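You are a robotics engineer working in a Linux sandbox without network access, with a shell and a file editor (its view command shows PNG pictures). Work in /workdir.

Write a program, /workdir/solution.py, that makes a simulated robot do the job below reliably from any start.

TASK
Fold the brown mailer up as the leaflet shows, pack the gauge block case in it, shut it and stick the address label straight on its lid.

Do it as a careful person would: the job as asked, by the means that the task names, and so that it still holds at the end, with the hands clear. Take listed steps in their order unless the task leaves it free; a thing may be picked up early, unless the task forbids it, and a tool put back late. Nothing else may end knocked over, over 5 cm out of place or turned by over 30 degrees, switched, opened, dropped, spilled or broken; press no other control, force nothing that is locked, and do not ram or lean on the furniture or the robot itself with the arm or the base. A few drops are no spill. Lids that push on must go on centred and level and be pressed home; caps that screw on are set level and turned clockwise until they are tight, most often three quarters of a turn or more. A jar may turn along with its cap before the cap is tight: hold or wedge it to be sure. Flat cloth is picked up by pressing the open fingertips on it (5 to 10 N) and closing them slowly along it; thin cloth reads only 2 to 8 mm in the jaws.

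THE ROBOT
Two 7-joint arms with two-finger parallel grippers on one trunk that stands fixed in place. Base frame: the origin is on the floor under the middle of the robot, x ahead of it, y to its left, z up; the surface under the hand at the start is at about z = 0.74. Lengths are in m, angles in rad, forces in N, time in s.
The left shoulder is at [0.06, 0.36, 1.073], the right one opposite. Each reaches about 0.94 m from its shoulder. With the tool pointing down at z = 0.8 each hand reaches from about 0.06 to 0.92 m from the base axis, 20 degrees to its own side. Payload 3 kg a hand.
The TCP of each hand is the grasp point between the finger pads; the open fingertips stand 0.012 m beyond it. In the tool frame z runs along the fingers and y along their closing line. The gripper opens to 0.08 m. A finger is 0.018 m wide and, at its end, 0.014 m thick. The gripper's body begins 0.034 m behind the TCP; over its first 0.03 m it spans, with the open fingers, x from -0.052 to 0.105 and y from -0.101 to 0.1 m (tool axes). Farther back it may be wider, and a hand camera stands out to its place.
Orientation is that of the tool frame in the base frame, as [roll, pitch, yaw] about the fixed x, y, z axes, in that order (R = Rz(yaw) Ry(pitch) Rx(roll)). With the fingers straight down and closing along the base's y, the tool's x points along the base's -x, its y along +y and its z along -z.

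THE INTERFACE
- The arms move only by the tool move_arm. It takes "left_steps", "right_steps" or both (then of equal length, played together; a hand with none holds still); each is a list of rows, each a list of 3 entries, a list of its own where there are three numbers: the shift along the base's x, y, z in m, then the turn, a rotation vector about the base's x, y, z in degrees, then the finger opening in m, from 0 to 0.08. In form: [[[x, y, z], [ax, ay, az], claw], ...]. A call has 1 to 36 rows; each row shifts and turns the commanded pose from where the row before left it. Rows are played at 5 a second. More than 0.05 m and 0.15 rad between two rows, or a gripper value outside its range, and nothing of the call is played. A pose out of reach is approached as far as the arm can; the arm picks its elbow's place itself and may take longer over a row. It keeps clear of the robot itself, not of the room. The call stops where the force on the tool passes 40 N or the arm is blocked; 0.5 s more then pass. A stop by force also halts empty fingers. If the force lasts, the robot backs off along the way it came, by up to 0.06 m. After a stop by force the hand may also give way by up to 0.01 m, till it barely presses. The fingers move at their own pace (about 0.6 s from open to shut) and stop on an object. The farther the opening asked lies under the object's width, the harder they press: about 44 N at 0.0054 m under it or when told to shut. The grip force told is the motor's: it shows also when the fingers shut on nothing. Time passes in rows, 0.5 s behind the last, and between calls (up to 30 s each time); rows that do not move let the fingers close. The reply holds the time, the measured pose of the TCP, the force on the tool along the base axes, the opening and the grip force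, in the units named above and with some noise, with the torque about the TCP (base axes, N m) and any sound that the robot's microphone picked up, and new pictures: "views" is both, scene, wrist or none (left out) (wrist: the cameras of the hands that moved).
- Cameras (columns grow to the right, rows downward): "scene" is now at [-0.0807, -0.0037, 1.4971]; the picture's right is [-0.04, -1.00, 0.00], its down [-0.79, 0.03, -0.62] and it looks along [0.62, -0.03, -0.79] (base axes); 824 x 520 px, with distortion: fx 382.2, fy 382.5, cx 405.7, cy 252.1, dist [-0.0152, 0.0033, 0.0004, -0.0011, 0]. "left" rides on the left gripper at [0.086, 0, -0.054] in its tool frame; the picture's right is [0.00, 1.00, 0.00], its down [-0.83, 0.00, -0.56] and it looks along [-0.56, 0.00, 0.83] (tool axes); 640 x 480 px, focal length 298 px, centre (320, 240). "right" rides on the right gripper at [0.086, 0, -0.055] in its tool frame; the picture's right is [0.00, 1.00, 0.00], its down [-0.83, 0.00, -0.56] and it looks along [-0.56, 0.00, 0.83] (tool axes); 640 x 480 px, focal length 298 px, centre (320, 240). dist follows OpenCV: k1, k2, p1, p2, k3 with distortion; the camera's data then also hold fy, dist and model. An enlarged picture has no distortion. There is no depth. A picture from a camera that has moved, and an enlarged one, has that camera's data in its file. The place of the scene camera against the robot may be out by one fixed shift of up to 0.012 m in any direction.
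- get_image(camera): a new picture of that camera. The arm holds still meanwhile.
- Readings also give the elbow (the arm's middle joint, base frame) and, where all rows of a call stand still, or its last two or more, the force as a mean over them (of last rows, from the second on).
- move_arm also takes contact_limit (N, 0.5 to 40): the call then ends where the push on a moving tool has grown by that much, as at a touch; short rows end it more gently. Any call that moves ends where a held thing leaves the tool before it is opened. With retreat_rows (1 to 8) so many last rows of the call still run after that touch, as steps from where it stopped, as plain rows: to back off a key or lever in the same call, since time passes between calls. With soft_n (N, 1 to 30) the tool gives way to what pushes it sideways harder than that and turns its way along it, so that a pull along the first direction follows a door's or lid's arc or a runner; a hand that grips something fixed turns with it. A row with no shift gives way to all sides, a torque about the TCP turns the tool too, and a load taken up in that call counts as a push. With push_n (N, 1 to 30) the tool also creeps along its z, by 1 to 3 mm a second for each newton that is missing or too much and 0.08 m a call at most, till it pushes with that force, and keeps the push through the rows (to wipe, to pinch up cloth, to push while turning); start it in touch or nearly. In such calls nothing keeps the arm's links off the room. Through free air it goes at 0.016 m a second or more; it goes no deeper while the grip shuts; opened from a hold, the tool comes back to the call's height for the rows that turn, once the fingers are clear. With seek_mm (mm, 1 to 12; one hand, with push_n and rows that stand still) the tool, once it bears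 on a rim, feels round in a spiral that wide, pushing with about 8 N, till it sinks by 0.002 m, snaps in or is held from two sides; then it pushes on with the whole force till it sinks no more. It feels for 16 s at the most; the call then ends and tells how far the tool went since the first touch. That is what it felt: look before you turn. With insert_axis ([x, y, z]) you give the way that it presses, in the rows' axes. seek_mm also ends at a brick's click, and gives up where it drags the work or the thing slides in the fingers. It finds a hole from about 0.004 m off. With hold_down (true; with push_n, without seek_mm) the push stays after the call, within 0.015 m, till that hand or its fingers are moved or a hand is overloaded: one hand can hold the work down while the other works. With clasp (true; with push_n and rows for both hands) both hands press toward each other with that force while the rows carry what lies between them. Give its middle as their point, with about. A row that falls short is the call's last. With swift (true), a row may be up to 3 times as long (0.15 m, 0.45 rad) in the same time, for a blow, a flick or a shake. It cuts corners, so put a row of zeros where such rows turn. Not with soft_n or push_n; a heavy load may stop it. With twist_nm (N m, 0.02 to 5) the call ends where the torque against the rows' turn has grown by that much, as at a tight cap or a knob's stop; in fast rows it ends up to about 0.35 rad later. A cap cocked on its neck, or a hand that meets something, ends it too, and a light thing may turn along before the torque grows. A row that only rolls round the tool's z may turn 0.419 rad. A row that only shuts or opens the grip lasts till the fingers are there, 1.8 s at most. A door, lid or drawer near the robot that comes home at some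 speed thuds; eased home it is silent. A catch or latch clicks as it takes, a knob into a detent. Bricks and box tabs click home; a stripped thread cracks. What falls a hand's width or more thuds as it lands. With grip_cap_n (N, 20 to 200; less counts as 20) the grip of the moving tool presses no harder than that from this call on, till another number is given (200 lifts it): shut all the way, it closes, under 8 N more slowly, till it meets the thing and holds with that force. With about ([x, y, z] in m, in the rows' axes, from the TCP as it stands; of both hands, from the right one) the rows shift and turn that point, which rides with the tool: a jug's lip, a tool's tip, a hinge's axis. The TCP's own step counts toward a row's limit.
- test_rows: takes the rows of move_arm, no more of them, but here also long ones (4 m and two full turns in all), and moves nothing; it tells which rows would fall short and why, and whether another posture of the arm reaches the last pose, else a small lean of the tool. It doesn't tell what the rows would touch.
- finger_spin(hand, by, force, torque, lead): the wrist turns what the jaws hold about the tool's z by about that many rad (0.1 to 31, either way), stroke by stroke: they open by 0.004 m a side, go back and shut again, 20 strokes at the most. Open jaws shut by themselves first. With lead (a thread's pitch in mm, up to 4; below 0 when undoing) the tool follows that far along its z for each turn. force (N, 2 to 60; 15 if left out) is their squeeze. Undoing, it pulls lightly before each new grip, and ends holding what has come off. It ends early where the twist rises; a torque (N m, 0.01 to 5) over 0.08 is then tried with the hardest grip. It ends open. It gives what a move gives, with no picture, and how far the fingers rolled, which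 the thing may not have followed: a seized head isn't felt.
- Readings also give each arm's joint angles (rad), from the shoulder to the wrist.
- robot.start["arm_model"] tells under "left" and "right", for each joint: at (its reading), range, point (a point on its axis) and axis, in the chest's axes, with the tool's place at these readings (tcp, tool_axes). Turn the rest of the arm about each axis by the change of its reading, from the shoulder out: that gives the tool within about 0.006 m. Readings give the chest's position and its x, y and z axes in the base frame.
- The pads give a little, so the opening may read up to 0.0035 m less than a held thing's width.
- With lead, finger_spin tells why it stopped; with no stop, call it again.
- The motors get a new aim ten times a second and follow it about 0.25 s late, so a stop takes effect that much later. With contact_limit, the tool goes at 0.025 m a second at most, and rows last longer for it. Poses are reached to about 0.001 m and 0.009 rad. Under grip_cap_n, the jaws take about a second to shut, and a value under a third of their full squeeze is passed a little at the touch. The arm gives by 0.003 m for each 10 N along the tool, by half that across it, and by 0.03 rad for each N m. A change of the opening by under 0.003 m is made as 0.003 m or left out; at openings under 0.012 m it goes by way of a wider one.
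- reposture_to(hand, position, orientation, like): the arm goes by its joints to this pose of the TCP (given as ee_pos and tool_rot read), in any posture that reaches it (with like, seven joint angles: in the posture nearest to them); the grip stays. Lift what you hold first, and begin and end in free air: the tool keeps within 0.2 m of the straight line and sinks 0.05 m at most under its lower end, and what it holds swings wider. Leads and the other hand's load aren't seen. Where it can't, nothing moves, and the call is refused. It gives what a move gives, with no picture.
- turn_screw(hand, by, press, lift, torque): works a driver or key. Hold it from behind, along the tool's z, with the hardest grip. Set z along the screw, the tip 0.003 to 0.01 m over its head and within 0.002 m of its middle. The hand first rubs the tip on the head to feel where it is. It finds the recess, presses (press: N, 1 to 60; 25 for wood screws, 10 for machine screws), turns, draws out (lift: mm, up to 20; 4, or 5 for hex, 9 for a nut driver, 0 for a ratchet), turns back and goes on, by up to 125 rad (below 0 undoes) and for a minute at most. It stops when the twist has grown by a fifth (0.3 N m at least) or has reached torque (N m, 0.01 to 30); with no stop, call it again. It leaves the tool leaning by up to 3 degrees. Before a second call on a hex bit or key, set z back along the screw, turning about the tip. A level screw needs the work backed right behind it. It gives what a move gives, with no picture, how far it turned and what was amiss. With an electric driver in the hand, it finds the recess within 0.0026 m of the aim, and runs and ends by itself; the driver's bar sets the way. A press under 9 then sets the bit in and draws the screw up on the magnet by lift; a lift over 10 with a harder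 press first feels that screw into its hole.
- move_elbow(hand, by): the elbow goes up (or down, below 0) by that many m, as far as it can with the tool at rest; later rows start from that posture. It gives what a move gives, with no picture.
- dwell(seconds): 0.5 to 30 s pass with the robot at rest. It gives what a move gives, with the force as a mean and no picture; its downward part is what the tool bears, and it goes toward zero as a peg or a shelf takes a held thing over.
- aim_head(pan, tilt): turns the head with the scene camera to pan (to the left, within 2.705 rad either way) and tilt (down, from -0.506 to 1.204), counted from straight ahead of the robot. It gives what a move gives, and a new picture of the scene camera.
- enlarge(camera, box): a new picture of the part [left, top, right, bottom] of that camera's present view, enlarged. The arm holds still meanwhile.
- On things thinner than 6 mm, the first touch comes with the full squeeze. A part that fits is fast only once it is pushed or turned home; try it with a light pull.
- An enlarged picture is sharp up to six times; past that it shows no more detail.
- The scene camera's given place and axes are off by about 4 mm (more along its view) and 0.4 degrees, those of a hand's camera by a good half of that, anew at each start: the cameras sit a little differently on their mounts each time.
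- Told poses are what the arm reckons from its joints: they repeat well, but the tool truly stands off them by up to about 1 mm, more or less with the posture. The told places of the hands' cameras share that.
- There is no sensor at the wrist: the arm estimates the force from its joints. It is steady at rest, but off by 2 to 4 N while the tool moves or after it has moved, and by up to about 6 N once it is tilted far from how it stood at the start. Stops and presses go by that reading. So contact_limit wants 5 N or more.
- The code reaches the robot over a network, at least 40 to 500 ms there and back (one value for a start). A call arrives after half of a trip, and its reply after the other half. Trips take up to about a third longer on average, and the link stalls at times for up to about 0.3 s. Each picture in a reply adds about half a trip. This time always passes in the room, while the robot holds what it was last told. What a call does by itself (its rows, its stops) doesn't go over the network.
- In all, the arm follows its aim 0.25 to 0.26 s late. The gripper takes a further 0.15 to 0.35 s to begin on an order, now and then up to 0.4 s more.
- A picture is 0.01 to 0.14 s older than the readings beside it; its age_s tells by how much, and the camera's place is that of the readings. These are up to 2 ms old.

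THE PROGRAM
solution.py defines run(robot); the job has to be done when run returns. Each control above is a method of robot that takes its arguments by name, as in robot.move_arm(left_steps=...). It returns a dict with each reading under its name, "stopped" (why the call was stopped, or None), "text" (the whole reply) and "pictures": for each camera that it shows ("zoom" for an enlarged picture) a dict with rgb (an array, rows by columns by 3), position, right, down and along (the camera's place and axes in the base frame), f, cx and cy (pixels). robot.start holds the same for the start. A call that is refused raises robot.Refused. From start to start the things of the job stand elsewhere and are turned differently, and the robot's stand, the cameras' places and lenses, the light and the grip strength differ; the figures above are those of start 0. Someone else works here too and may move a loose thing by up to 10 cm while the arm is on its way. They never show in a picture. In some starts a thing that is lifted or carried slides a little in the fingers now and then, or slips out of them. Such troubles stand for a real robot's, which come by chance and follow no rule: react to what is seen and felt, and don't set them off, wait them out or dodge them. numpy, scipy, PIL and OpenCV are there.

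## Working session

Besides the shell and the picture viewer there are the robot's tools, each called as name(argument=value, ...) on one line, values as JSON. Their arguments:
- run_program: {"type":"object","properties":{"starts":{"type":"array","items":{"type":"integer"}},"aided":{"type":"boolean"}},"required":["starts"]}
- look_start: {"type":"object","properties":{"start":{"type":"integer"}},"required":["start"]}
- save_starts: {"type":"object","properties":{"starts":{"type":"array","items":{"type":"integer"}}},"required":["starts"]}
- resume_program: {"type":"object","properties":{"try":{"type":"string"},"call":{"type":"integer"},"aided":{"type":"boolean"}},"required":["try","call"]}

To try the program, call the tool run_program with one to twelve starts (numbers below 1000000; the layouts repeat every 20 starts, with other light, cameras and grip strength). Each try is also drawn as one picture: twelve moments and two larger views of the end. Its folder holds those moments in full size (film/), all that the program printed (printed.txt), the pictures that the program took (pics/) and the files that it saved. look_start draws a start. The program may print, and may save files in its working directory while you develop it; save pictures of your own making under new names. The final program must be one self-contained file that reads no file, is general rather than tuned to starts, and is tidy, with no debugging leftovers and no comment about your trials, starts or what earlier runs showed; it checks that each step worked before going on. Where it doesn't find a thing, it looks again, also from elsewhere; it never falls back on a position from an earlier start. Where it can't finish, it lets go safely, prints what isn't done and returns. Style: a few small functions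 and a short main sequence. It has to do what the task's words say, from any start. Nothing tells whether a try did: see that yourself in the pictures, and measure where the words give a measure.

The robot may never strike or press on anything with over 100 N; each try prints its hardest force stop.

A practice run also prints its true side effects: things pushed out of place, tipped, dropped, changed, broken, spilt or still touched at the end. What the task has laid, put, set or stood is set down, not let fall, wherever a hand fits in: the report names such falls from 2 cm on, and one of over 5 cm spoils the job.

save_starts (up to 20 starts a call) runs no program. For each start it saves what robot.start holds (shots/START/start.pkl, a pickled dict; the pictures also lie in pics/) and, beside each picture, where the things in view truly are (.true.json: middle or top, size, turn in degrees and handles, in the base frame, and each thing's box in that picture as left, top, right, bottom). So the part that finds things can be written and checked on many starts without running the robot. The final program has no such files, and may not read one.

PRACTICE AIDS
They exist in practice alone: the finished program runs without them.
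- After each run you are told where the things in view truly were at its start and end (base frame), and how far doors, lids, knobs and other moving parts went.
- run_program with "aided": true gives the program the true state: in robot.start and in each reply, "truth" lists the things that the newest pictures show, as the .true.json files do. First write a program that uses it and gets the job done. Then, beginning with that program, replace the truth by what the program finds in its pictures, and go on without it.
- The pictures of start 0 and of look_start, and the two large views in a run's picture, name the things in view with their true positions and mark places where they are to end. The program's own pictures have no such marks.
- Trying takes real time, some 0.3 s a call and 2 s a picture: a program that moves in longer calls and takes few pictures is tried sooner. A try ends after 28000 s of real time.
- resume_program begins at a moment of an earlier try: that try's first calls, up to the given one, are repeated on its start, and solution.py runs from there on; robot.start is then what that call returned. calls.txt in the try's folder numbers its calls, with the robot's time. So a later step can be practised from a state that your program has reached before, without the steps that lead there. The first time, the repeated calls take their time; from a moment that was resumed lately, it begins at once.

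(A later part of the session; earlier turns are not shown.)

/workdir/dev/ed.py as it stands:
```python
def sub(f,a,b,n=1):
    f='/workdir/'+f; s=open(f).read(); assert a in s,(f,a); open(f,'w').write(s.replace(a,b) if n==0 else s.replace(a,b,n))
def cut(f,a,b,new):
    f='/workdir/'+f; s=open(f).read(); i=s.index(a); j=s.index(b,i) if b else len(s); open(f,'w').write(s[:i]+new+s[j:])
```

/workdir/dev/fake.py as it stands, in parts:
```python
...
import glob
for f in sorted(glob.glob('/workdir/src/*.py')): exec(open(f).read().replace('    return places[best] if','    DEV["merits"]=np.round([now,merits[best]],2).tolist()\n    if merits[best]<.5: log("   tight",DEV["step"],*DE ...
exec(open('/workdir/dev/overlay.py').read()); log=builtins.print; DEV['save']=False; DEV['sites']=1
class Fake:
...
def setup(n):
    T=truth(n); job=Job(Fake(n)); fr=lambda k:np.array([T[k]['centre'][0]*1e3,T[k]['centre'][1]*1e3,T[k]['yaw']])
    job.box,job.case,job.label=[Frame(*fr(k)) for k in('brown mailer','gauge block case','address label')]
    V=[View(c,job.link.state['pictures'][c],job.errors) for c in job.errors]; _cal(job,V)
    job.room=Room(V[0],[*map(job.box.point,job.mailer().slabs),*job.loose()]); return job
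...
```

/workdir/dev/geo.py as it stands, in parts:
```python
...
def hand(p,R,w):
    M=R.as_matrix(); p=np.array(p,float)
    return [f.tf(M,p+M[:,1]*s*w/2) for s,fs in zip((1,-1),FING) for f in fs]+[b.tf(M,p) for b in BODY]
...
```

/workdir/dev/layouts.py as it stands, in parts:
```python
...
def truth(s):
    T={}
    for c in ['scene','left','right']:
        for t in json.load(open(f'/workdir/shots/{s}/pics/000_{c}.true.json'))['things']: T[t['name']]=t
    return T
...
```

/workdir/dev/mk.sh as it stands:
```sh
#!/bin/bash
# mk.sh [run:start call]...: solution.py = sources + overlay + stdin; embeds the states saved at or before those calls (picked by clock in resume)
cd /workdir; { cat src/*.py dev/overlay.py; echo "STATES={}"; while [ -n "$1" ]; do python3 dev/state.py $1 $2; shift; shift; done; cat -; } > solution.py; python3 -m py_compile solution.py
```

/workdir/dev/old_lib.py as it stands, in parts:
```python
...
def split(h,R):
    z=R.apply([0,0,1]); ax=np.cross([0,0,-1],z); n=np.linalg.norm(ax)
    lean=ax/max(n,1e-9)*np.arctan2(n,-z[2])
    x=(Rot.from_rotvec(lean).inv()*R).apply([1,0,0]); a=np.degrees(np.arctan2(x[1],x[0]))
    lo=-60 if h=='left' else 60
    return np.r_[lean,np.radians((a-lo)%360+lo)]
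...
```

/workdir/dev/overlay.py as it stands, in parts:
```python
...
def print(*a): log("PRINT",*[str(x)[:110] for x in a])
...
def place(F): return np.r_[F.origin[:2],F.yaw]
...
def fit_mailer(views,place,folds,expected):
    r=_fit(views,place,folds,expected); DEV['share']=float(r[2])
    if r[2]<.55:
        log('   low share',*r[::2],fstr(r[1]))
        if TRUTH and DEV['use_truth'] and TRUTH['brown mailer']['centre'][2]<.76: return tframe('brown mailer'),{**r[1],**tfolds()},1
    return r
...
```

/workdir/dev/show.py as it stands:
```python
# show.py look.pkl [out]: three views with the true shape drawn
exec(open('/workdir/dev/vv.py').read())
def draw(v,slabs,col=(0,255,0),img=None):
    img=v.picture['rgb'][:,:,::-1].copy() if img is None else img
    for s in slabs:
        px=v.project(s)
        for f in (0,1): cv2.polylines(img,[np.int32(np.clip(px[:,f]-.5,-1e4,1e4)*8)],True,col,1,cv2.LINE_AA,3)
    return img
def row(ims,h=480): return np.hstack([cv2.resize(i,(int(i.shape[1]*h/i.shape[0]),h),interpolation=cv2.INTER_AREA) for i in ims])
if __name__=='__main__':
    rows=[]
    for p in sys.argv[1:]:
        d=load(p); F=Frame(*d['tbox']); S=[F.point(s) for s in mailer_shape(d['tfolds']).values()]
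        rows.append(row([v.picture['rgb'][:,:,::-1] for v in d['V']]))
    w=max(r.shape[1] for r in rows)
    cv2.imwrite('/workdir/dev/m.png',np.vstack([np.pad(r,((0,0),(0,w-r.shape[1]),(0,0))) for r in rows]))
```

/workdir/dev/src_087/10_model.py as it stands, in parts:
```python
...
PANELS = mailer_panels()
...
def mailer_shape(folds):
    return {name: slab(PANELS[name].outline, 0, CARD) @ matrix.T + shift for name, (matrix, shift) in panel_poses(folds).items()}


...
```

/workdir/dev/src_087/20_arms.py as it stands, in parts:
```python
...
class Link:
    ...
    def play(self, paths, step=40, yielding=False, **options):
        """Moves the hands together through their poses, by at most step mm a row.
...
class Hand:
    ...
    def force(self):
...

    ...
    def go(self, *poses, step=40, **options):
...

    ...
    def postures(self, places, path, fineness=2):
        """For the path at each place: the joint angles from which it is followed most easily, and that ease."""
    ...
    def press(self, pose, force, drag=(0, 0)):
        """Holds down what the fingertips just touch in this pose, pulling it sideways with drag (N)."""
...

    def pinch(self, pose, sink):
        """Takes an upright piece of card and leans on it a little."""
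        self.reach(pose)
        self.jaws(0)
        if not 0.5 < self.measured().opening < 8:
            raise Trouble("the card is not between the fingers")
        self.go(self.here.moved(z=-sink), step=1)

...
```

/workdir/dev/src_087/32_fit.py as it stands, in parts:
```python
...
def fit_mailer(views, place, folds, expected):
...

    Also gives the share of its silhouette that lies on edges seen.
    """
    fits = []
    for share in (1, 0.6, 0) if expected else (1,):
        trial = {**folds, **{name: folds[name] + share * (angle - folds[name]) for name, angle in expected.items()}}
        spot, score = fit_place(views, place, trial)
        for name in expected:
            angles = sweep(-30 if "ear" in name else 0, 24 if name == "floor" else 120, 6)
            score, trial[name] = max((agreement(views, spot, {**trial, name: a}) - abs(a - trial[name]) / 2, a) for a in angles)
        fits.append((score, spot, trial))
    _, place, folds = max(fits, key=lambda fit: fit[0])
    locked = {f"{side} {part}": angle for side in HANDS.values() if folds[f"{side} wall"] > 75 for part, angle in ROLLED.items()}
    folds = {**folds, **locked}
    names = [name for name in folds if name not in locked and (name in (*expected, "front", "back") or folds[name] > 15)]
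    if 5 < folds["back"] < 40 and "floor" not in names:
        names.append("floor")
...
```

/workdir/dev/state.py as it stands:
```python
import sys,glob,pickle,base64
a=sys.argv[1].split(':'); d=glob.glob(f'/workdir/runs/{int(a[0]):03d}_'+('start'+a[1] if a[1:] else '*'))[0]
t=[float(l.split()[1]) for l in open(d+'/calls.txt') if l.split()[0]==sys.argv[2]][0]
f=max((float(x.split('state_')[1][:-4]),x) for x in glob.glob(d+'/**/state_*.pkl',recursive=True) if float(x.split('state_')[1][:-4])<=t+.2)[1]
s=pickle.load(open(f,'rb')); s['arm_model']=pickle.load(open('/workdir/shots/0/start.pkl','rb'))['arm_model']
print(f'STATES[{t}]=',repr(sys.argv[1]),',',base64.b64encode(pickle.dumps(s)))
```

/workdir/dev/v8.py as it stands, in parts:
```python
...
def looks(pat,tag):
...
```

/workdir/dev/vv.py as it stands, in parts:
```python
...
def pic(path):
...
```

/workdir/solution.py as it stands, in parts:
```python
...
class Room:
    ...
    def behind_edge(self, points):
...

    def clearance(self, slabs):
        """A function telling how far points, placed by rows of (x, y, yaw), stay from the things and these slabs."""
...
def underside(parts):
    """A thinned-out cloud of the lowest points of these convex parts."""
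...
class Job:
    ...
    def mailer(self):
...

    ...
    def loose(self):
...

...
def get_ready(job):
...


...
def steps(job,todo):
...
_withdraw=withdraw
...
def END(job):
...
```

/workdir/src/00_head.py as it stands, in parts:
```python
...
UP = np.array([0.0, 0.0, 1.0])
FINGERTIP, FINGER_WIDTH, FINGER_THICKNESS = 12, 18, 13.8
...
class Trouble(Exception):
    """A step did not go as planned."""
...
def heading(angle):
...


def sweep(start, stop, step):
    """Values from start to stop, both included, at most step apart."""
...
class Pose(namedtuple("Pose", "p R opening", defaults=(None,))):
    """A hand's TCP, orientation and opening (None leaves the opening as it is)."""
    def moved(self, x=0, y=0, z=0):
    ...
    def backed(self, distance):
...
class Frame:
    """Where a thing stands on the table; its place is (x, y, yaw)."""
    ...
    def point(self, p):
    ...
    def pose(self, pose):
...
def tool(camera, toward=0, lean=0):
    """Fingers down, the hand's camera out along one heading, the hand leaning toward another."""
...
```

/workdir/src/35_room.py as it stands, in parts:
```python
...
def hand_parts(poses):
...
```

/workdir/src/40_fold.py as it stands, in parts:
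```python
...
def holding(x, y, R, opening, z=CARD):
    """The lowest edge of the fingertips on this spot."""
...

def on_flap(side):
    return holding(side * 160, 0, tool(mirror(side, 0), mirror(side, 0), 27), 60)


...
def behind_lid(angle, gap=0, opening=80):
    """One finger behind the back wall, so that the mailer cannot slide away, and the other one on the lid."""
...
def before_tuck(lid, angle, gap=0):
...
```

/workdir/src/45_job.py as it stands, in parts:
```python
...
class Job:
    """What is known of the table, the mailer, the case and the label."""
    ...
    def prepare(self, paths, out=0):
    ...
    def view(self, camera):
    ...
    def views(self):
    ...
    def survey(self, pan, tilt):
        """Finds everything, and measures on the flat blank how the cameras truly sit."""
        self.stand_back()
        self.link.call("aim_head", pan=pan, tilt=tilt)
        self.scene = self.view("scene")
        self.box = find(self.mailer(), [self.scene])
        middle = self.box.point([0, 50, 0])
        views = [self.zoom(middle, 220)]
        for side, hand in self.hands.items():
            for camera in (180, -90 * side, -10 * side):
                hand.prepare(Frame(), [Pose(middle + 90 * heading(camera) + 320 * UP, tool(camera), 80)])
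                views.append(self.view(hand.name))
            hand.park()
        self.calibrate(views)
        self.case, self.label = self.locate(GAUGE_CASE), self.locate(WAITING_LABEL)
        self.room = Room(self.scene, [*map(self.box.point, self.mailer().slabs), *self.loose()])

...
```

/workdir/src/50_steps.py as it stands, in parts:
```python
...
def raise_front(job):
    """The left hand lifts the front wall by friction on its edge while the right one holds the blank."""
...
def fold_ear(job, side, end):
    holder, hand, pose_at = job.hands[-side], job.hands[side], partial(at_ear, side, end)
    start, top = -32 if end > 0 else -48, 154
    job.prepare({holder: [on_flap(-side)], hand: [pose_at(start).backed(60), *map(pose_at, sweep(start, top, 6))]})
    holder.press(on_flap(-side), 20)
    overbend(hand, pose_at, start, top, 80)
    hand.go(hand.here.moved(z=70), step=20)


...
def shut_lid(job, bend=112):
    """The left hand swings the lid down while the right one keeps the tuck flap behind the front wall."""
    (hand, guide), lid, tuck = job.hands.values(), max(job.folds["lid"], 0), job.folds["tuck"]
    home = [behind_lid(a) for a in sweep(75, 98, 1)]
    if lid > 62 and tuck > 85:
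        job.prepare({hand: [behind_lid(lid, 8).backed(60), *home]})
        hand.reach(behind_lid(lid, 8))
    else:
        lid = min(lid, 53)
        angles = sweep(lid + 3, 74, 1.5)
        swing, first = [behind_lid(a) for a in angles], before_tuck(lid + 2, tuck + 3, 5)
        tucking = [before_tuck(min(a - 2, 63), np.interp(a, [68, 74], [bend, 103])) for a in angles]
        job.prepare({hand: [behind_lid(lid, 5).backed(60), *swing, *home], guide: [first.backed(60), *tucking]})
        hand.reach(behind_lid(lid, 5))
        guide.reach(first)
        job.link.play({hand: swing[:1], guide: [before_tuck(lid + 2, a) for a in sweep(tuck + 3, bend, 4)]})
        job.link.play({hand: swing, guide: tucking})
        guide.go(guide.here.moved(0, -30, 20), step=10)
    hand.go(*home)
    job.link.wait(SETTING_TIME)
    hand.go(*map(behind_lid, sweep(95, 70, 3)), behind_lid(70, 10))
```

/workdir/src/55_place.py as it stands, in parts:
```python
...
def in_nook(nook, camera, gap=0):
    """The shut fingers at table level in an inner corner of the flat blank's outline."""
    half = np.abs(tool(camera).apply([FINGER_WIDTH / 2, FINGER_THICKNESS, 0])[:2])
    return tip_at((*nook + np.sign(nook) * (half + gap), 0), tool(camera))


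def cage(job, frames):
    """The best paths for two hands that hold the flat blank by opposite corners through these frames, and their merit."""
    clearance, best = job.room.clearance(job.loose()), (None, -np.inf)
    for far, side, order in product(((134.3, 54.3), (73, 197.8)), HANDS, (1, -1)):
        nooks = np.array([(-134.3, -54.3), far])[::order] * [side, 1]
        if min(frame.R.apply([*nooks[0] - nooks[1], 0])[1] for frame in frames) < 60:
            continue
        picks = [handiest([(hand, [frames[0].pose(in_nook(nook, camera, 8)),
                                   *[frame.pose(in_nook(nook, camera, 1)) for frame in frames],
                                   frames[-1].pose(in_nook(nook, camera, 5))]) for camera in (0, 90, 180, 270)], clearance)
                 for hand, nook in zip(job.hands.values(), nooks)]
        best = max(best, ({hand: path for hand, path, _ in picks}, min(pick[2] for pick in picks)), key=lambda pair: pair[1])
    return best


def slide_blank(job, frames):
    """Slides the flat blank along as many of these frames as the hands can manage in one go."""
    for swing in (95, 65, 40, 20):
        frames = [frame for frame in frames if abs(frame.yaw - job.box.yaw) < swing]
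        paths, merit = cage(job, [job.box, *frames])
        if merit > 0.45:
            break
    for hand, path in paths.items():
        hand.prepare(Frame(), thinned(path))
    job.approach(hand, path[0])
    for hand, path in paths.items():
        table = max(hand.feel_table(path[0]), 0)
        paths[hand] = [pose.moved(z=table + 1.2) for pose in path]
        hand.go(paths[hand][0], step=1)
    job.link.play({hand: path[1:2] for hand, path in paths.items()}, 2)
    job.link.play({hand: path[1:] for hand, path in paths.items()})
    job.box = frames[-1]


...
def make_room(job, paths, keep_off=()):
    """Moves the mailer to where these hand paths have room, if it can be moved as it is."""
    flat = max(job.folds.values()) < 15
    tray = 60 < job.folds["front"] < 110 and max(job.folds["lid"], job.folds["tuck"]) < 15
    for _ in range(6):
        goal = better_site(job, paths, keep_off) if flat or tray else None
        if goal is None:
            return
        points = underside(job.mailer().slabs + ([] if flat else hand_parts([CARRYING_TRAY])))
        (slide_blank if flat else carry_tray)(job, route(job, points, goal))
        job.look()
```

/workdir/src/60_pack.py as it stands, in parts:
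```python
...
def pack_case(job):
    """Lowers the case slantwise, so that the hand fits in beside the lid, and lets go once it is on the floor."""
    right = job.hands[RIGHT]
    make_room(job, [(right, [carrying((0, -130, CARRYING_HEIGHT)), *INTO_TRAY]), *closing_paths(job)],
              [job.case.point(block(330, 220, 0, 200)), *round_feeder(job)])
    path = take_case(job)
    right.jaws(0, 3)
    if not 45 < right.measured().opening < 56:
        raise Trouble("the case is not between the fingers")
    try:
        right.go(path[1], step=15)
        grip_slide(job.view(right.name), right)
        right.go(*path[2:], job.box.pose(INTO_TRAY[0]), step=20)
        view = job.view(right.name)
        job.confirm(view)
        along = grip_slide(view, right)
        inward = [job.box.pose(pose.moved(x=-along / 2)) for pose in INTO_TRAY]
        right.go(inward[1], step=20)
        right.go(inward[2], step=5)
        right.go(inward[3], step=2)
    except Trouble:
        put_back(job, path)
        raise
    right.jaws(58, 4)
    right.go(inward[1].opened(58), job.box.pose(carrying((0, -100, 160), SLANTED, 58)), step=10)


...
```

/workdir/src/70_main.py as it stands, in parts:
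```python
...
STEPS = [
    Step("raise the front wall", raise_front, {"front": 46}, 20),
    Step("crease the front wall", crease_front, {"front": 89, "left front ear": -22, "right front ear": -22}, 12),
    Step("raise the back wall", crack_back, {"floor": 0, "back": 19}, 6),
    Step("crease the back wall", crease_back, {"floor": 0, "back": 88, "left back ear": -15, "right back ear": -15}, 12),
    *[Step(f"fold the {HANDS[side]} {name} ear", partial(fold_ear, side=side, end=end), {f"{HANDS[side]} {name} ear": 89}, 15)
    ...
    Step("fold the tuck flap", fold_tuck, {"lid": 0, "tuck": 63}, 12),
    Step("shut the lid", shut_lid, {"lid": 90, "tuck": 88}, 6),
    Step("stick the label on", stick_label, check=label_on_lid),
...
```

View /workdir/runs/088_start78/film.png

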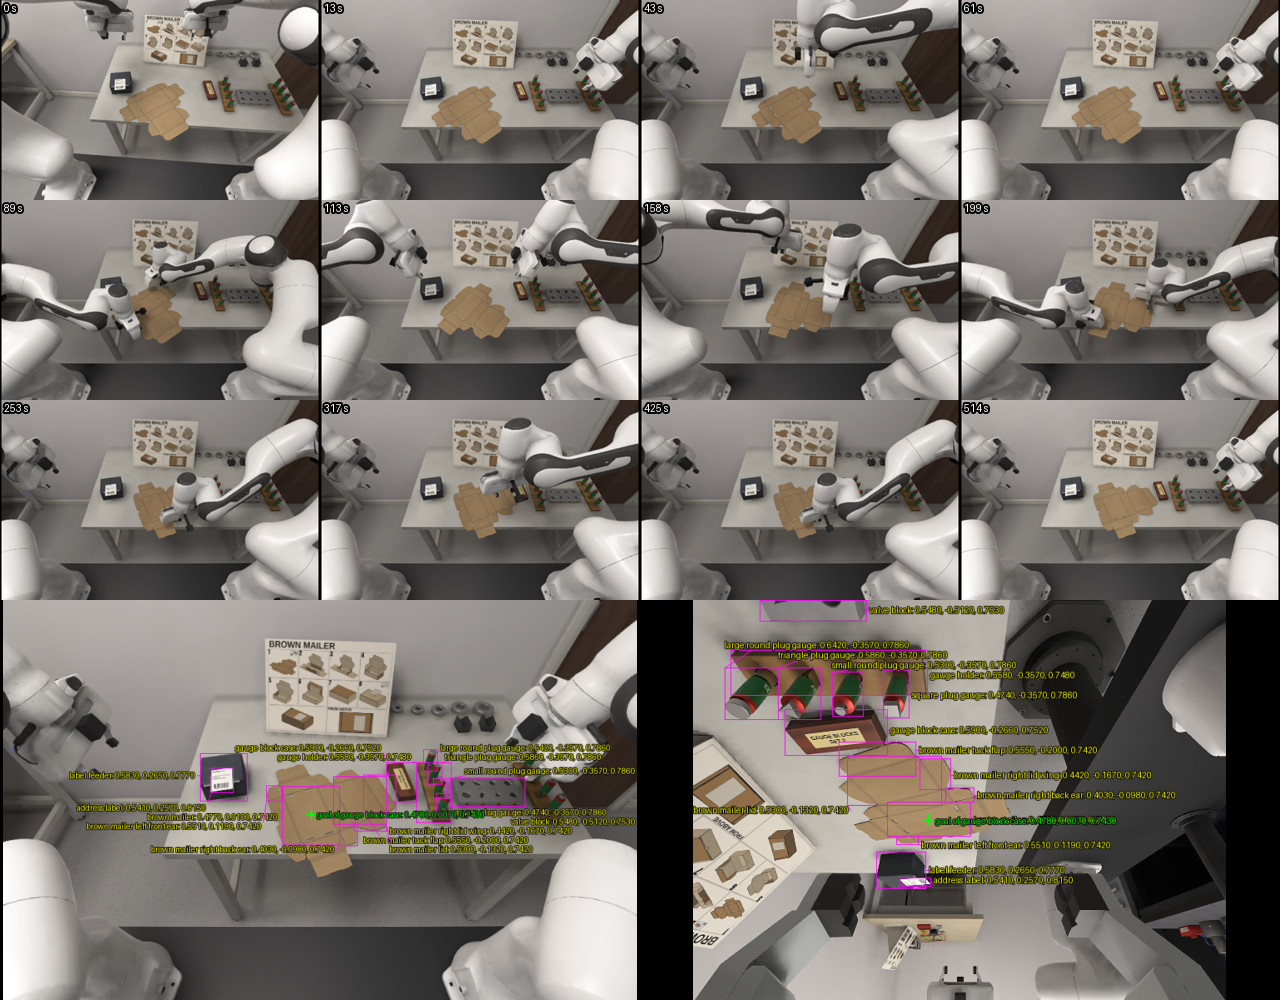

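```bash
cd /workdir; cp -r src dev/src_089; python3 - <<'E'
import sys; sys.path.insert(0,'dev')
from ed import *
sub('src/55_place.py','''    half = np.abs(tool(camera).apply([FINGER_WIDTH / 2, FINGER_THICKNESS, 0])[:2])
''','''    half = np.abs(tool(camera).as_matrix()[:2, :2]) @ [FINGER_WIDTH / 2, FINGER_THICKNESS]
''')
sub('src/55_place.py','for camera in (0, 90, 180, 270)], clearance)','for camera in range(0, 360, 45)], clearance)')
cut('src/55_place.py','def slide_blank','    for hand, path in paths.items():\n        hand.prepare','''def first_stretch(job, frames):
    """The hands' paths along as many frames as they manage in one go, if they can also go on from there, and the last frame."""
    frames, picks = [job.box, *frames], []
    for count in sorted({sum(abs(frame.yaw - job.box.yaw) < swing for frame in frames) for swing in (95, 75, 55, 35, 20)})[::-1]:
        paths, merit = cage(job, frames[:count])
        if count < len(frames) and merit > 0.3:
            merit = min(merit, cage(job, frames[count - 1:count + 9])[1])
        picks.append((merit, paths, frames[count - 1]))
        if merit > 0.45:
            break
    merit, paths, last = max(picks, key=lambda pick: pick[0])
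    if merit < 0.15:
        raise Trouble("there is no room to shift the blank")
    return paths, last


def slide_blank(job, frames):
    paths, last = first_stretch(job, frames)
''')
sub('src/55_place.py','''    job.link.play({hand: path[1:] for hand, path in paths.items()})
    job.box = frames[-1]''','''    job.link.play({hand: path[1:] for hand, path in paths.items()})
    job.box = last''')
E
cat > dev/f6.py <<'E'
exec(open('/workdir/dev/fake.py').read().split("if __name__")[0]); DEV['sites']=0
_c=cage
def cage(job,frames):
    t=time.time(); r=_c(job,frames); builtins.print('  cage',frames[0].place.round(),frames[-1].place.round(),round(r[1],2),'%.1fs'%(time.time()-t)); return r
for n in map(int,sys.argv[1:]):
    job=setup(n); builtins.print('==',n,job.room.edge,job.box.place.round()); DEV['step']='raise'
    try: raise_front(job)
    except Trouble as e: builtins.print(e)
E
timeout 500 python3 dev/f6.py 18 11 7; dev/log.sh 200 runs/088_start62 | grep -A3 -B3 slide
```

```text
== 18 352.0 [491.  65. 126.]
  cage [491.  65. 126.] [474.  10. 220.] -inf 0.0s
  cage [491.  65. 126.] [477.  22. 201.] -0.38 1.3s
  cage [491.  65. 126.] [481.  33. 181.] -0.38 2.5s
  cage [491.  65. 126.] [485.  45. 161.] -0.38 2.7s
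  cage [491.  65. 126.] [488.  54. 146.] 0.67 3.8s
  cage [488.  54. 146.] [483.  41. 168.] 0.82 3.8s
  cage [488.  54. 146.] [441.  -5. 240.] -0.03 1.2s
  cage [488.  54. 146.] [417.   8. 220.] -0.03 1.2s
  cage [488.  54. 146.] [413.  20. 201.] 0.5 2.6s
  cage [413.  20. 201.] [420.   6. 223.] -0.3 2.5s
  cage [488.  54. 146.] [440.  32. 181.] 0.64 3.8s
  cage [440.  32. 181.] [409.  18. 203.] 0.53 3.8s
  cage [440.  32. 181.] [437. -40. 270.] -0.66 2.7s
  cage [440.  32. 181.] [439. -15. 255.] -0.58 2.6s
  cage [440.  32. 181.] [439.  -2. 235.] -0.24 2.4s
  cage [440.  32. 181.] [439.  10. 215.] 0.53 3.8s
  cage [439.  10. 215.] [439.  -4. 238.] 1 3.5s
  cage [439.  10. 215.] [437. -40. 270.] 0.16 3.9s
  cage [439.  10. 215.] [439. -18. 250.] 0.47 3.8s
  cage [439. -18. 250.] [437. -40. 270.] 0.71 5.0s
== 11 302.0 [492. -11.  74.]
  cage [492. -11.  74.] [369.  -9. -21.] -0.5 1.3s
  cage [492. -11.  74.] [380.  -9.  -1.] -0.23 2.5s
  cage [492. -11.  74.] [410. -10.  19.] -0.23 2.6s
  cage [492. -11.  74.] [440. -10.  39.] 0.57 3.4s
  cage [440. -10.  39.] [406. -10.  17.] 0.75 3.6s
  cage [440. -10.  39.] [373.  -0. -55.] -0.03 1.3s
  cage [440. -10.  39.] [373.  -0. -35.] 0.25 2.5s
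  cage [440. -10.  39.] [384.  -2. -16.] 0.25 2.4s
  cage [440. -10.  39.] [404.  -5.   4.] 0.78 3.6s
  cage [404.  -5.   4.] [381.  -1. -18.] 0.66 3.6s
  cage [404.  -5.   4.] [407.  -7. -90.] 0.68 2.6s
== 7 398.0 [ 564. -183.  -77.]
  cage [ 564. -183.  -77.] [543. -90. -90.] 0.71 4.8s
#540 fold left wing: LLW=95 err [-0.7 -0.2 -0.4] F 8
#563 pack case: moved err [-1. 0. 0.7] F 3
located gauge block case [ 813.5 -262.2 -11.9] err [ 2.5 -0.2 0.1]
 slide -0.63 true [1.9 0.5 0.1] 0
 confirm pack case 0.68
 slide -1.02 true [ 2. -0.3 0.9] 38
#594 pack case: moved err [-0.9 -0. 0.4] F 4
#615 fold tuck flap: L=1 TF=62 err [-1. 0.1 0.4] F 6
#630 BOX JUMP [0.488, 0.043, 0.741] -77.00 -> [0.497, 0.045, 0.741] -77.00 [0.5121, 0.0498, 0.8329] [0.4392, 0.0313, 0.8326]
```

```bash
cd /workdir; python3 - <<'E'
import sys; sys.path.insert(0,'dev')
from layouts import truth
for n in range(20):
    T=truth(n); f=lambda k:'(%4.0f %4.0f %4.0f)'%(T[k]['centre'][0]*1e3,T[k]['centre'][1]*1e3,T[k].get('yaw',0)) if k in T else '-'
    print(n,*[f(k) for k in ('brown mailer','gauge block case','address label','gauge holder')],*[f(k) for k in T if 'leaflet' in k])
E
```

```text
0 ( 465  -39 -104) ( 558 -265 -106) ( 559  198  -59) -
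1 ( 543  -71  -87) ( 679 -288  -70) ( 659  144  -92) -
2 ( 540 -135  -63) ( 811 -262  168) ( 688  260  -79) -
3 ( 439   55  -91) ( 638 -160  154) ( 587  318  -95) -
4 ( 485 -147  -93) ( 610 -372   55) ( 649  134 -103) -
5 ( 490  -62 -137) ( 575 -328   11) ( 639  133  -96) -
6 ( 375  -31 -121) ( 520 -303  168) ( 526  205  -95) - ( 764  -27  -88)
7 ( 562 -181  -77) ( 733 -317   11) ( 686  148 -104) -
8 ( 374  -68  -80) ( 532 -291 -147) ( 497  179  -92) ( 458 -457  -90) ( 810  -11  -90)
9 ( 529  -85 -100) ( 665 -314  -58) ( 628  197  -92) -
10 ( 404   87 -114) ( 518 -189  150) ( 540  242  -74) ( 458 -357  -90)
11 ( 491  -11   74) ( 521 -216   39) ( 581  273  -62) ( 508 -357  -90)
12 ( 544  -41 -113) ( 662 -272  170) ( 707  174 -107) -
13 ( 394   46  -91) ( 594 -193  -79) ( 494  316  -90) ( 458 -307  -90)
14 ( 388 -163  -94) ( 670 -329   71) ( 556  138  -88) ( 508 -507  -90)
15 ( 492   34 -128) ( 609 -285  -30) ( 659  164  -76) ( 558 -407  -90)
16 ( 436  104 -100) ( 600 -144   31) ( 577  335  -95) -
17 ( 420  -59  -81) ( 599 -235  111) ( 492  256 -119) ( 508 -407  -90)
18 ( 489   65  126) ( 590 -266 -172) ( 541  257  -79) ( 558 -357  -90)
19 ( 547   27 -100) ( 643 -216  -71) ( 662  230  -68) -
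```

```bash
cd /workdir; python3 - <<'E'
import sys; sys.path.insert(0,'dev')
from ed import *
sub('src/55_place.py','    for _ in range(6):\n        goal','    for _ in range(9):\n        goal')
# calibration poses within reach
sub('src/45_job.py','''            for camera in (180, -90 * side, -10 * side):
                hand.prepare(Frame(), [Pose(middle + 90 * heading(camera) + 320 * UP, tool(camera), 80)])
                views.append(self.view(hand.name))
''','''            for camera in (180, -90 * side, -10 * side):
                x, y, _ = middle + 90 * heading(camera)
                with suppress(OutOfReach):
                    hand.prepare(Frame(), [Pose(np.array([np.clip(x, 340, 660), side * min(side * y, 120), 320]), tool(camera), 80)])
                    views.append(self.view(hand.name))
''')
# holder nearer in once that side's ears are out of the way
sub('src/40_fold.py','''def on_flap(side):
    return holding(side * 160, 0,''','''def on_flap(side, x=160):
    return holding(side * x, 0,''')
sub('src/50_steps.py','''    job.prepare({holder: [on_flap(-side)], hand: [pose_at(start).backed(60), *map(pose_at, sweep(start, top, 6))]})
    holder.press(on_flap(-side), 20)''','''    hold = on_flap(-side, 120 if job.folds[f"{holder.name} front ear"] > 60 else 160)
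    job.prepare({holder: [hold], hand: [pose_at(start).backed(60), *map(pose_at, sweep(start, top, 6))]})
    holder.press(hold, 20)''')
sub('src/20_arms.py','''    def pinch(self''','''    def set_down(self, pose):
        """Lowers what the hand holds to about this pose, until it rests on something."""
        self.go(pose.moved(z=6), step=2)
        free = self.force()
        for z in (1, -1, -3, -5, -7):
            self.go(pose.moved(z=z), step=1)
            if (self.force() - free)[2] > 3:
                return

    def pinch(self''')
sub('src/60_pack.py','''        right.go(inward[3], step=2)''','''        right.set_down(inward[3])''')
sub('src/32_fit.py','''24 if name == "floor" else 120, 6)''','''{"floor": 24, "lid": 90}.get(name, 120), 6)''')
E
cat > dev/f8.py <<'E'
exec(open('/workdir/dev/fake.py').read().split("if __name__")[0]); DEV['sites']=0
job=Job(Fake(0))
for bx,by in product((370,470,580),(-200,0,120)):
  for yaw in (-90,90):
    middle=Frame(bx,by,yaw).point([0,50,0]); out=[]
    for side,hand in job.hands.items():
        for camera in (180,-90*side,-10*side):
            x,y,_=middle+90*heading(camera)
            out.append(round(float(hand.postures([Frame().place],[Pose(np.array([np.clip(x,340,660),side*min(side*y,120),320]),tool(camera),80)])[1][0]),1))
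    builtins.print(bx,by,yaw,out)
E
python3 dev/f8.py; cat dev/ev1.py | head -40
```

```text
370 -200 -90 [1.1, 1.1, 0.9, 1.0, 1.2, 1.9]
370 -200 90 [1.1, 1.1, 1.0, 1.0, 0.7, 1.3]
370 0 -90 [1.5, 1.9, 1.2, 1.5, 1.9, 1.2]
370 0 90 [1.5, 1.2, 1.4, 1.5, 1.2, 1.4]
370 120 -90 [1.2, 1.2, 1.6, 1.1, 1.2, 1.0]
370 120 90 [1.2, 1.0, 1.2, 1.1, 1.4, 1.1]
470 -200 -90 [1.0, 0.9, 0.5, 1.4, 1.9, 1.3]
470 -200 90 [1.1, 1.1, 0.9, 1.0, 1.2, 1.9]
470 0 -90 [1.3, 1.4, 1.2, 1.3, 1.4, 1.2]
470 0 90 [1.5, 1.9, 1.2, 1.5, 1.9, 1.2]
470 120 -90 [1.7, 1.8, 1.2, 1.0, 1.2, 0.6]
470 120 90 [1.2, 1.2, 1.6, 1.1, 1.2, 1.0]
580 -200 -90 [0.8, 0.5, 0.1, 1.4, 1.2, 1.2]
580 -200 90 [1.0, 0.9, 0.5, 1.3, 1.9, 1.2]
580 0 -90 [1.2, 1.2, 1.2, 1.2, 1.2, 1.2]
580 0 90 [1.3, 1.3, 1.2, 1.3, 1.3, 1.2]
580 120 -90 [1.2, 1.2, 1.2, 0.8, 1.1, 0.3]
580 120 90 [1.6, 1.7, 1.2, 1.0, 1.2, 0.6]
import sys; sys.path.insert(0,'/workdir/dev'); import geo, builtins
exec(open('/workdir/dev/lib.py').read()); exec(open('/workdir/dev/steps.py').read()); print=builtins.print
def ways(F):
    W={}
    def Q(T):
        R=tool(F,270,(270,np.interp(T,[50,128],[0,42]))); p,n=tuck(4,T,43.5,0); return at(F,p,R,(0,0,12)),R
    W['tuck']=('right',[Q(T) for T in range(0,113,16)])
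    RR=tool(F,270,(270,30)); W['guide']=('right',[touch(F,*tuck(a,108,33),RR,.05)[:2] for a in range(0,76,15)])
    RL=tool(F,90,(90,12)); W['lid']=('left',[touch(F,*lid(a,48),RL,.06)[:2] for a in range(15,91,15)])
    for c in(0,180):
        R=tool(F,c,(270,37)); W['pack%d'%c]=('right',[(F.p(0,-40,130),R),(F.p(0,0,50),R)]); W['packL%d'%c]=('left',W['pack%d'%c][1])
    return W
for x in(.40,.48,.55):
  for yaw in(-60,-30,0,15):
    F=Frame((x,-.04),yaw); print(x,yaw,' '.join(f'{k}={plan(h,w)[1].min():.2f}' for k,(h,w) in ways(F).items()))
```

```bash
cd /workdir; cat dev/lk.py; echo ----; cat dev/v8.py
```

```text
# lk.py rundir: list the saved looks
import pickle,glob,sys
C=[(int(l.split()[0]),float(l.split()[1])) for l in open(sys.argv[1]+'/calls.txt') if l[0].isdigit()]
for f in sorted(glob.glob(sys.argv[1]+'/look*.pkl'))[int(sys.argv[2]):]:
    d=pickle.load(open(f,'rb')); print(f[-6:-4],'#%d'%min(C,key=lambda c:abs(c[1]-d['clock']))[0],d['tag'].replace('confirm','c.'),end='; ')
----
exec(open('/workdir/dev/show.py').read().split("if __name__")[0])
def looks(pat,tag):
    for f in sorted(glob.glob(pat+'/look*.pkl')):
        if pickle.load(open(f,'rb'))['tag']==tag: yield f,load(f)
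def hp(d,h): p,r,w=d['hands'][h]; return Pose(p,Rotation.from_rotvec(r),w)
def sheet(rows,scale=1):
    w=max(r.shape[1] for r in rows); im=np.vstack([np.pad(r,((0,0),(0,w-r.shape[1]),(0,0))) for r in rows]); cv2.imwrite('/workdir/dev/m.png',cv2.resize(im,None,fx=scale,fy=scale,interpolation=cv2.INTER_AREA))
if __name__=='__main__':
    ims=[]
    for s in (29,4,25,1):
        f,d=next(looks(f'runs/083_start{s}','slide')); v=d['V'][0]; pose=hp(d,'right')
        P=pose.p+(pose.R*CASE_GRIP.R.inv()).apply((PLATE-[0,0,12]).reshape(-1,3)-CASE_GRIP.p).reshape(-1,2,3)
        ims.append(np.vstack([draw(v,[P])[240:,190:450],np.uint8(255*np.dstack([v.hidden,v.plate,v.maroon]))[240:,190:450]]))
    a=next(looks('runs/083_start29','label near'))[1]['V']; b=next(looks('runs/083_start29','label held'))[1]['V']
    sheet([np.hstack(ims),row([v.picture['rgb'][:,:,::-1] for v in (a[0],b[1],b[2])],260)])
```

```bash
cd /workdir; cat dev/show.py | head -30; cat > dev/v10.py <<'E'
exec(open('/workdir/dev/v8.py').read().split("if __name__")[0])
import time
for f,d in looks(sys.argv[1],'shut lid'):
    t=time.time(); p,fo,sh=fit_mailer(d['V'],d['box0'],d['before'],d['changed']); tf=d['tfolds']
    print(f[5:],'true %.0f %.0f'%(tf['lid'],tf['tuck']),'est %.0f %.0f'%(fo['lid'],fo['tuck']),'was %.0f %.0f'%(d['folds']['lid'],d['folds']['tuck']),'share %.2f'%sh,'%.0fs'%(time.time()-t),flush=True)
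E
timeout 550 python3 dev/v10.py 'runs/088_start7[2-6]'
```

```text
# show.py look.pkl [out]: three views with the true shape drawn
exec(open('/workdir/dev/vv.py').read())
def draw(v,slabs,col=(0,255,0),img=None):
    img=v.picture['rgb'][:,:,::-1].copy() if img is None else img
    for s in slabs:
        px=v.project(s)
        for f in (0,1): cv2.polylines(img,[np.int32(np.clip(px[:,f]-.5,-1e4,1e4)*8)],True,col,1,cv2.LINE_AA,3)
    return img
def row(ims,h=480): return np.hstack([cv2.resize(i,(int(i.shape[1]*h/i.shape[0]),h),interpolation=cv2.INTER_AREA) for i in ims])
if __name__=='__main__':
    rows=[]
    for p in sys.argv[1:]:
        d=load(p); F=Frame(*d['tbox']); S=[F.point(s) for s in mailer_shape(d['tfolds']).values()]
        rows.append(row([v.picture['rgb'][:,:,::-1] for v in d['V']]))
    w=max(r.shape[1] for r in rows)
    cv2.imwrite('/workdir/dev/m.png',np.vstack([np.pad(r,((0,0),(0,w-r.shape[1]),(0,0))) for r in rows]))Traceback (most recent call last):
  File "/workdir/dev/v10.py", line 1, in <module>
    exec(open('/workdir/dev/v8.py').read().split("if __name__")[0])
    ~~~~^^^^^^^^^^^^^^^^^^^^^^^^^^^^^^^^^^^^^^^^^^^^^^^^^^^^^^^^^^^
  File "<string>", line 1
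    exec(open('/workdir/dev/show.py').read().split("
                                                   ^
SyntaxError: unterminated string literal (detected at line 1)
```

```bash
cd /workdir; sed -i '1s/.*/exec(open("\/workdir\/dev\/v8.py").read().split("\\nif __name__")[0])/' dev/v10.py; timeout 550 python3 dev/v10.py 'runs/088_start7[2-6]'
```

```text
088_start72/look59.pkl true 92 88 est 91 85 was 121 80 share 0.86 3s
088_start72/look62.pkl true 92 88 est 91 84 was 91 84 share 0.88 3s
088_start73/look65.pkl true 38 65 est 39 63 was 39 63 share 0.94 3s
088_start73/look68.pkl true 53 52 est 53 52 was 53 52 share 0.94 3s
088_start73/look71.pkl true 53 51 est 54 51 was 54 51 share 0.90 3s
088_start73/look74.pkl true 53 51 est 54 50 was 54 50 share 0.88 3s
088_start73/look77.pkl true 53 51 est 54 50 was 54 50 share 0.86 3s
088_start74/look49.pkl true 37 64 est 38 63 was 38 63 share 0.91 4s
088_start74/look52.pkl true 92 88 est 89 83 was 89 83 share 0.81 3s
088_start75/look49.pkl true 53 52 est 53 49 was 53 49 share 0.95 3s
088_start75/look52.pkl true 53 52 est 53 52 was 53 52 share 0.96 4s
088_start75/look55.pkl true 53 52 est 53 51 was 53 51 share 0.94 4s
088_start75/look58.pkl true 53 52 est 53 50 was 53 50 share 0.95 4s
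088_start75/look61.pkl true 53 52 est 53 50 was 53 50 share 0.85 3s
088_start76/look49.pkl true 92 88 est 89 84 was 102 86 share 0.88 3s
```

```bash
cd /workdir; python3 - <<'E'
import sys; sys.path.insert(0,'dev')
from ed import *
sub('src/70_main.py','{"lid": 90, "tuck": 88}','{"lid": 90, "tuck": 84}')
sub('src/50_steps.py','if lid > 62 and tuck > 85:','if lid > 66 and tuck > 75:')
E
cat > dev/g1.py <<'E'
import glob
for f in sorted(glob.glob('/workdir/src/*.py')): exec(open(f).read())
folds=dict.fromkeys(PANELS,0.)
for s in STEPS[:14]: folds.update(s.folds)
folds['back']=90; folds['front']=90
ims=[]
for a in (0,20,40,55,66,74,90,98):
    tuck=np.interp(a,[68,74,90],[112,103,88]); f={**folds,'lid':min(a,92),'tuck':tuck}
    im=np.full((520,640,3),255,np.uint8); T=lambda p:np.int32(np.c_[320+1.6*p[...,1].ravel(),500-1.6*p[...,2].ravel()])
    for n,s in mailer_shape(f).items():
        if n in('floor','front','back','lid','tuck','right wing'): cv2.polylines(im,[cv2.convexHull(T(s))],True,(0,90,160),1)
    P=[behind_lid(a)]+([before_tuck(min(max(a-2,2),63),tuck)] if a<=74 else [])
    for p,c in zip(P,((255,0,0),(0,150,0))):
        for h in hand_parts([p]): cv2.polylines(im,[cv2.convexHull(T(h))],True,c,1)
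    cv2.putText(im,str(a),(10,30),0,1,(0,0,0)); ims.append(im)
cv2.imwrite('/workdir/dev/m.png',cv2.resize(np.vstack([np.hstack(ims[:4]),np.hstack(ims[4:])]),None,fx=.6,fy=.6,interpolation=cv2.INTER_AREA))
for a in (0,20,40,55,66,74,90,98): p=behind_lid(a); print(a,p.p.round(),p.R.as_matrix().T.round(2).tolist())
E
python3 dev/g1.py
```

```text
0 [ 1. 68. 72.] [[0.27, 0.79, -0.55], [0.9, -0.0, 0.44], [0.35, -0.62, -0.71]]
20 [ 1. 61. 74.] [[0.36, 0.85, -0.39], [0.88, -0.16, 0.45], [0.32, -0.5, -0.8]]
40 [ 2. 54. 73.] [[0.43, 0.88, -0.22], [0.85, -0.32, 0.41], [0.29, -0.37, -0.88]]
55 [ 2. 49. 70.] [[0.49, 0.85, -0.19], [0.85, -0.41, 0.34], [0.21, -0.32, -0.92]]
66 [ 4. 46. 67.] [[0.52, 0.83, -0.2], [0.84, -0.47, 0.26], [0.12, -0.31, -0.94]]
74 [ 4. 45. 64.] [[0.53, 0.82, -0.22], [0.85, -0.49, 0.2], [0.06, -0.29, -0.95]]
90 [ 5. 44. 60.] [[0.53, 0.81, -0.24], [0.85, -0.51, 0.12], [-0.02, -0.27, -0.96]]
98 [ 6. 44. 59.] [[0.52, 0.81, -0.25], [0.85, -0.52, 0.08], [-0.06, -0.26, -0.96]]
```

View /workdir/dev/m.png

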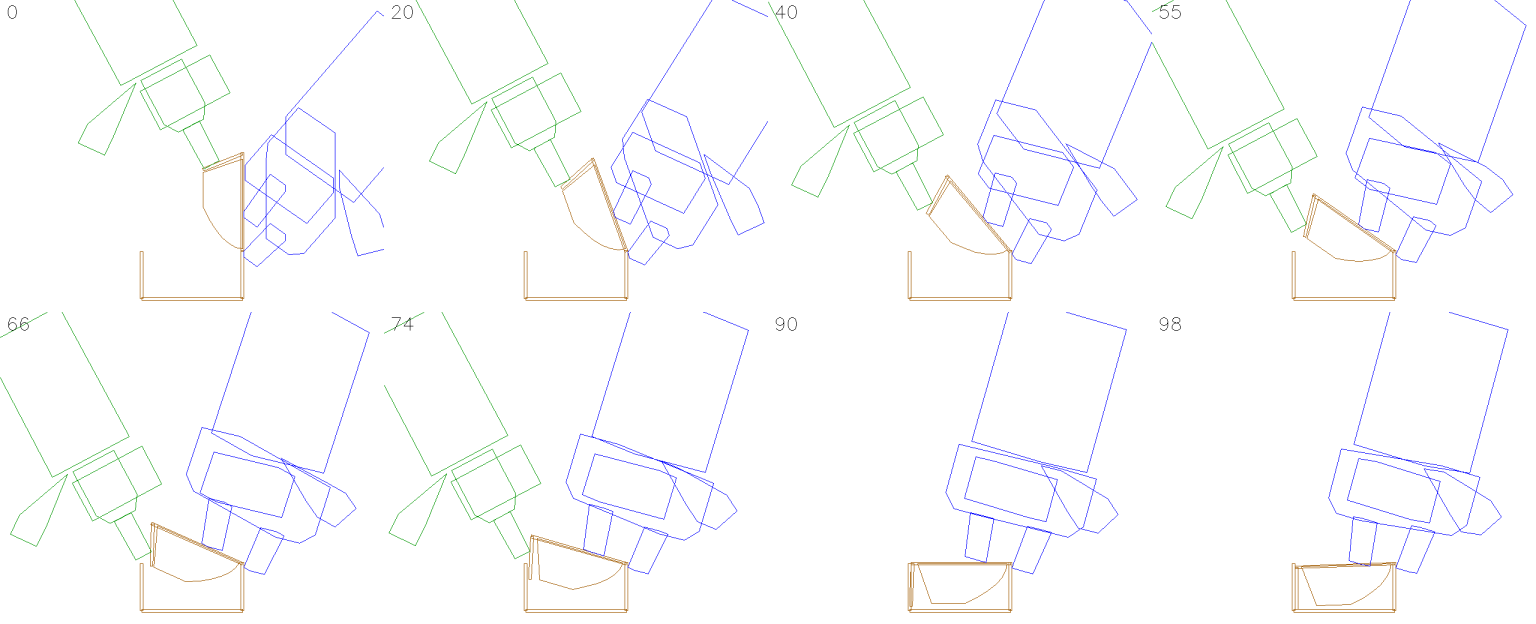

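```bash
cd /workdir; cat > dev/f7.py <<'E'
exec(open('/workdir/dev/fake.py').read().split("if __name__")[0]); DEV['sites']=0
import copy
log=lambda *a:0
_s=slide_blank; N=[0]
def slide_blank(job,frames): N[0]+=1; _s(job,frames)
for seed in range(int(sys.argv[1]),int(sys.argv[2])):
    rng=np.random.default_rng(seed); n=seed%20; job=setup(n); cl=job.room.clearance(job.loose()); pts=underside(job.mailer().slabs); b0=job.box.place
    for _ in range(3000):
        p=np.r_[b0[:2]+rng.uniform(-60,60,2),(90 if seed//20%2 else -90)+rng.uniform(-50,50)]
        if cl(pts,p)>15 and job.room.behind_edge(Frame(*p).point(pts)).min()>-60 and job.room.behind_edge(p)>90: break
    else: continue
    job.box=Frame(*p); N[0]=0; DEV['step']='raise'; t=time.time(); r='ok'
    try: raise_front(job)
    except Trouble as e: r=e
    builtins.print(seed,n,p.round(),'->',job.box.place.round(),'stages',N[0],r,'%.0fs'%(time.time()-t),flush=True)
E
(OMP_NUM_THREADS=1 nohup nice python3 dev/f7.py 0 80 > dev/f7.out 2>&1 &)
dev/mk.sh <<'E'
_shut=shut_lid
def shut(job):
    DEV.update(verbose=True,show=['lid','tuck','back'])
    try: _shut(job)
    finally: DEV['verbose']=False
STEPS[16]=STEPS[16]._replace(action=shut)
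def run(robot):
    job=Job(robot); get_ready(job); steps(job,STEPS); _withdraw(job); END(job)
E
python3 -c "
import solution as s; import builtins; builtins.print(s.STEPS[16].words)"; rm -f log.txt
```

```text
press the label down
```

```bash
cd /workdir; dev/mk.sh <<'E'
_shut=shut_lid
def shut(job):
    DEV.update(verbose=True,show=['lid','tuck','back'])
    try: _shut(job)
    finally: DEV['verbose']=False
STEPS[14]=STEPS[14]._replace(action=shut)
def run(robot):
    job=Job(robot); get_ready(job); steps(job,STEPS); _withdraw(job); END(job)
E
python3 -c "
import solution as s; import builtins; builtins.print(s.STEPS[14].words)"; rm -f log.txt
```

```text
shut the lid
```

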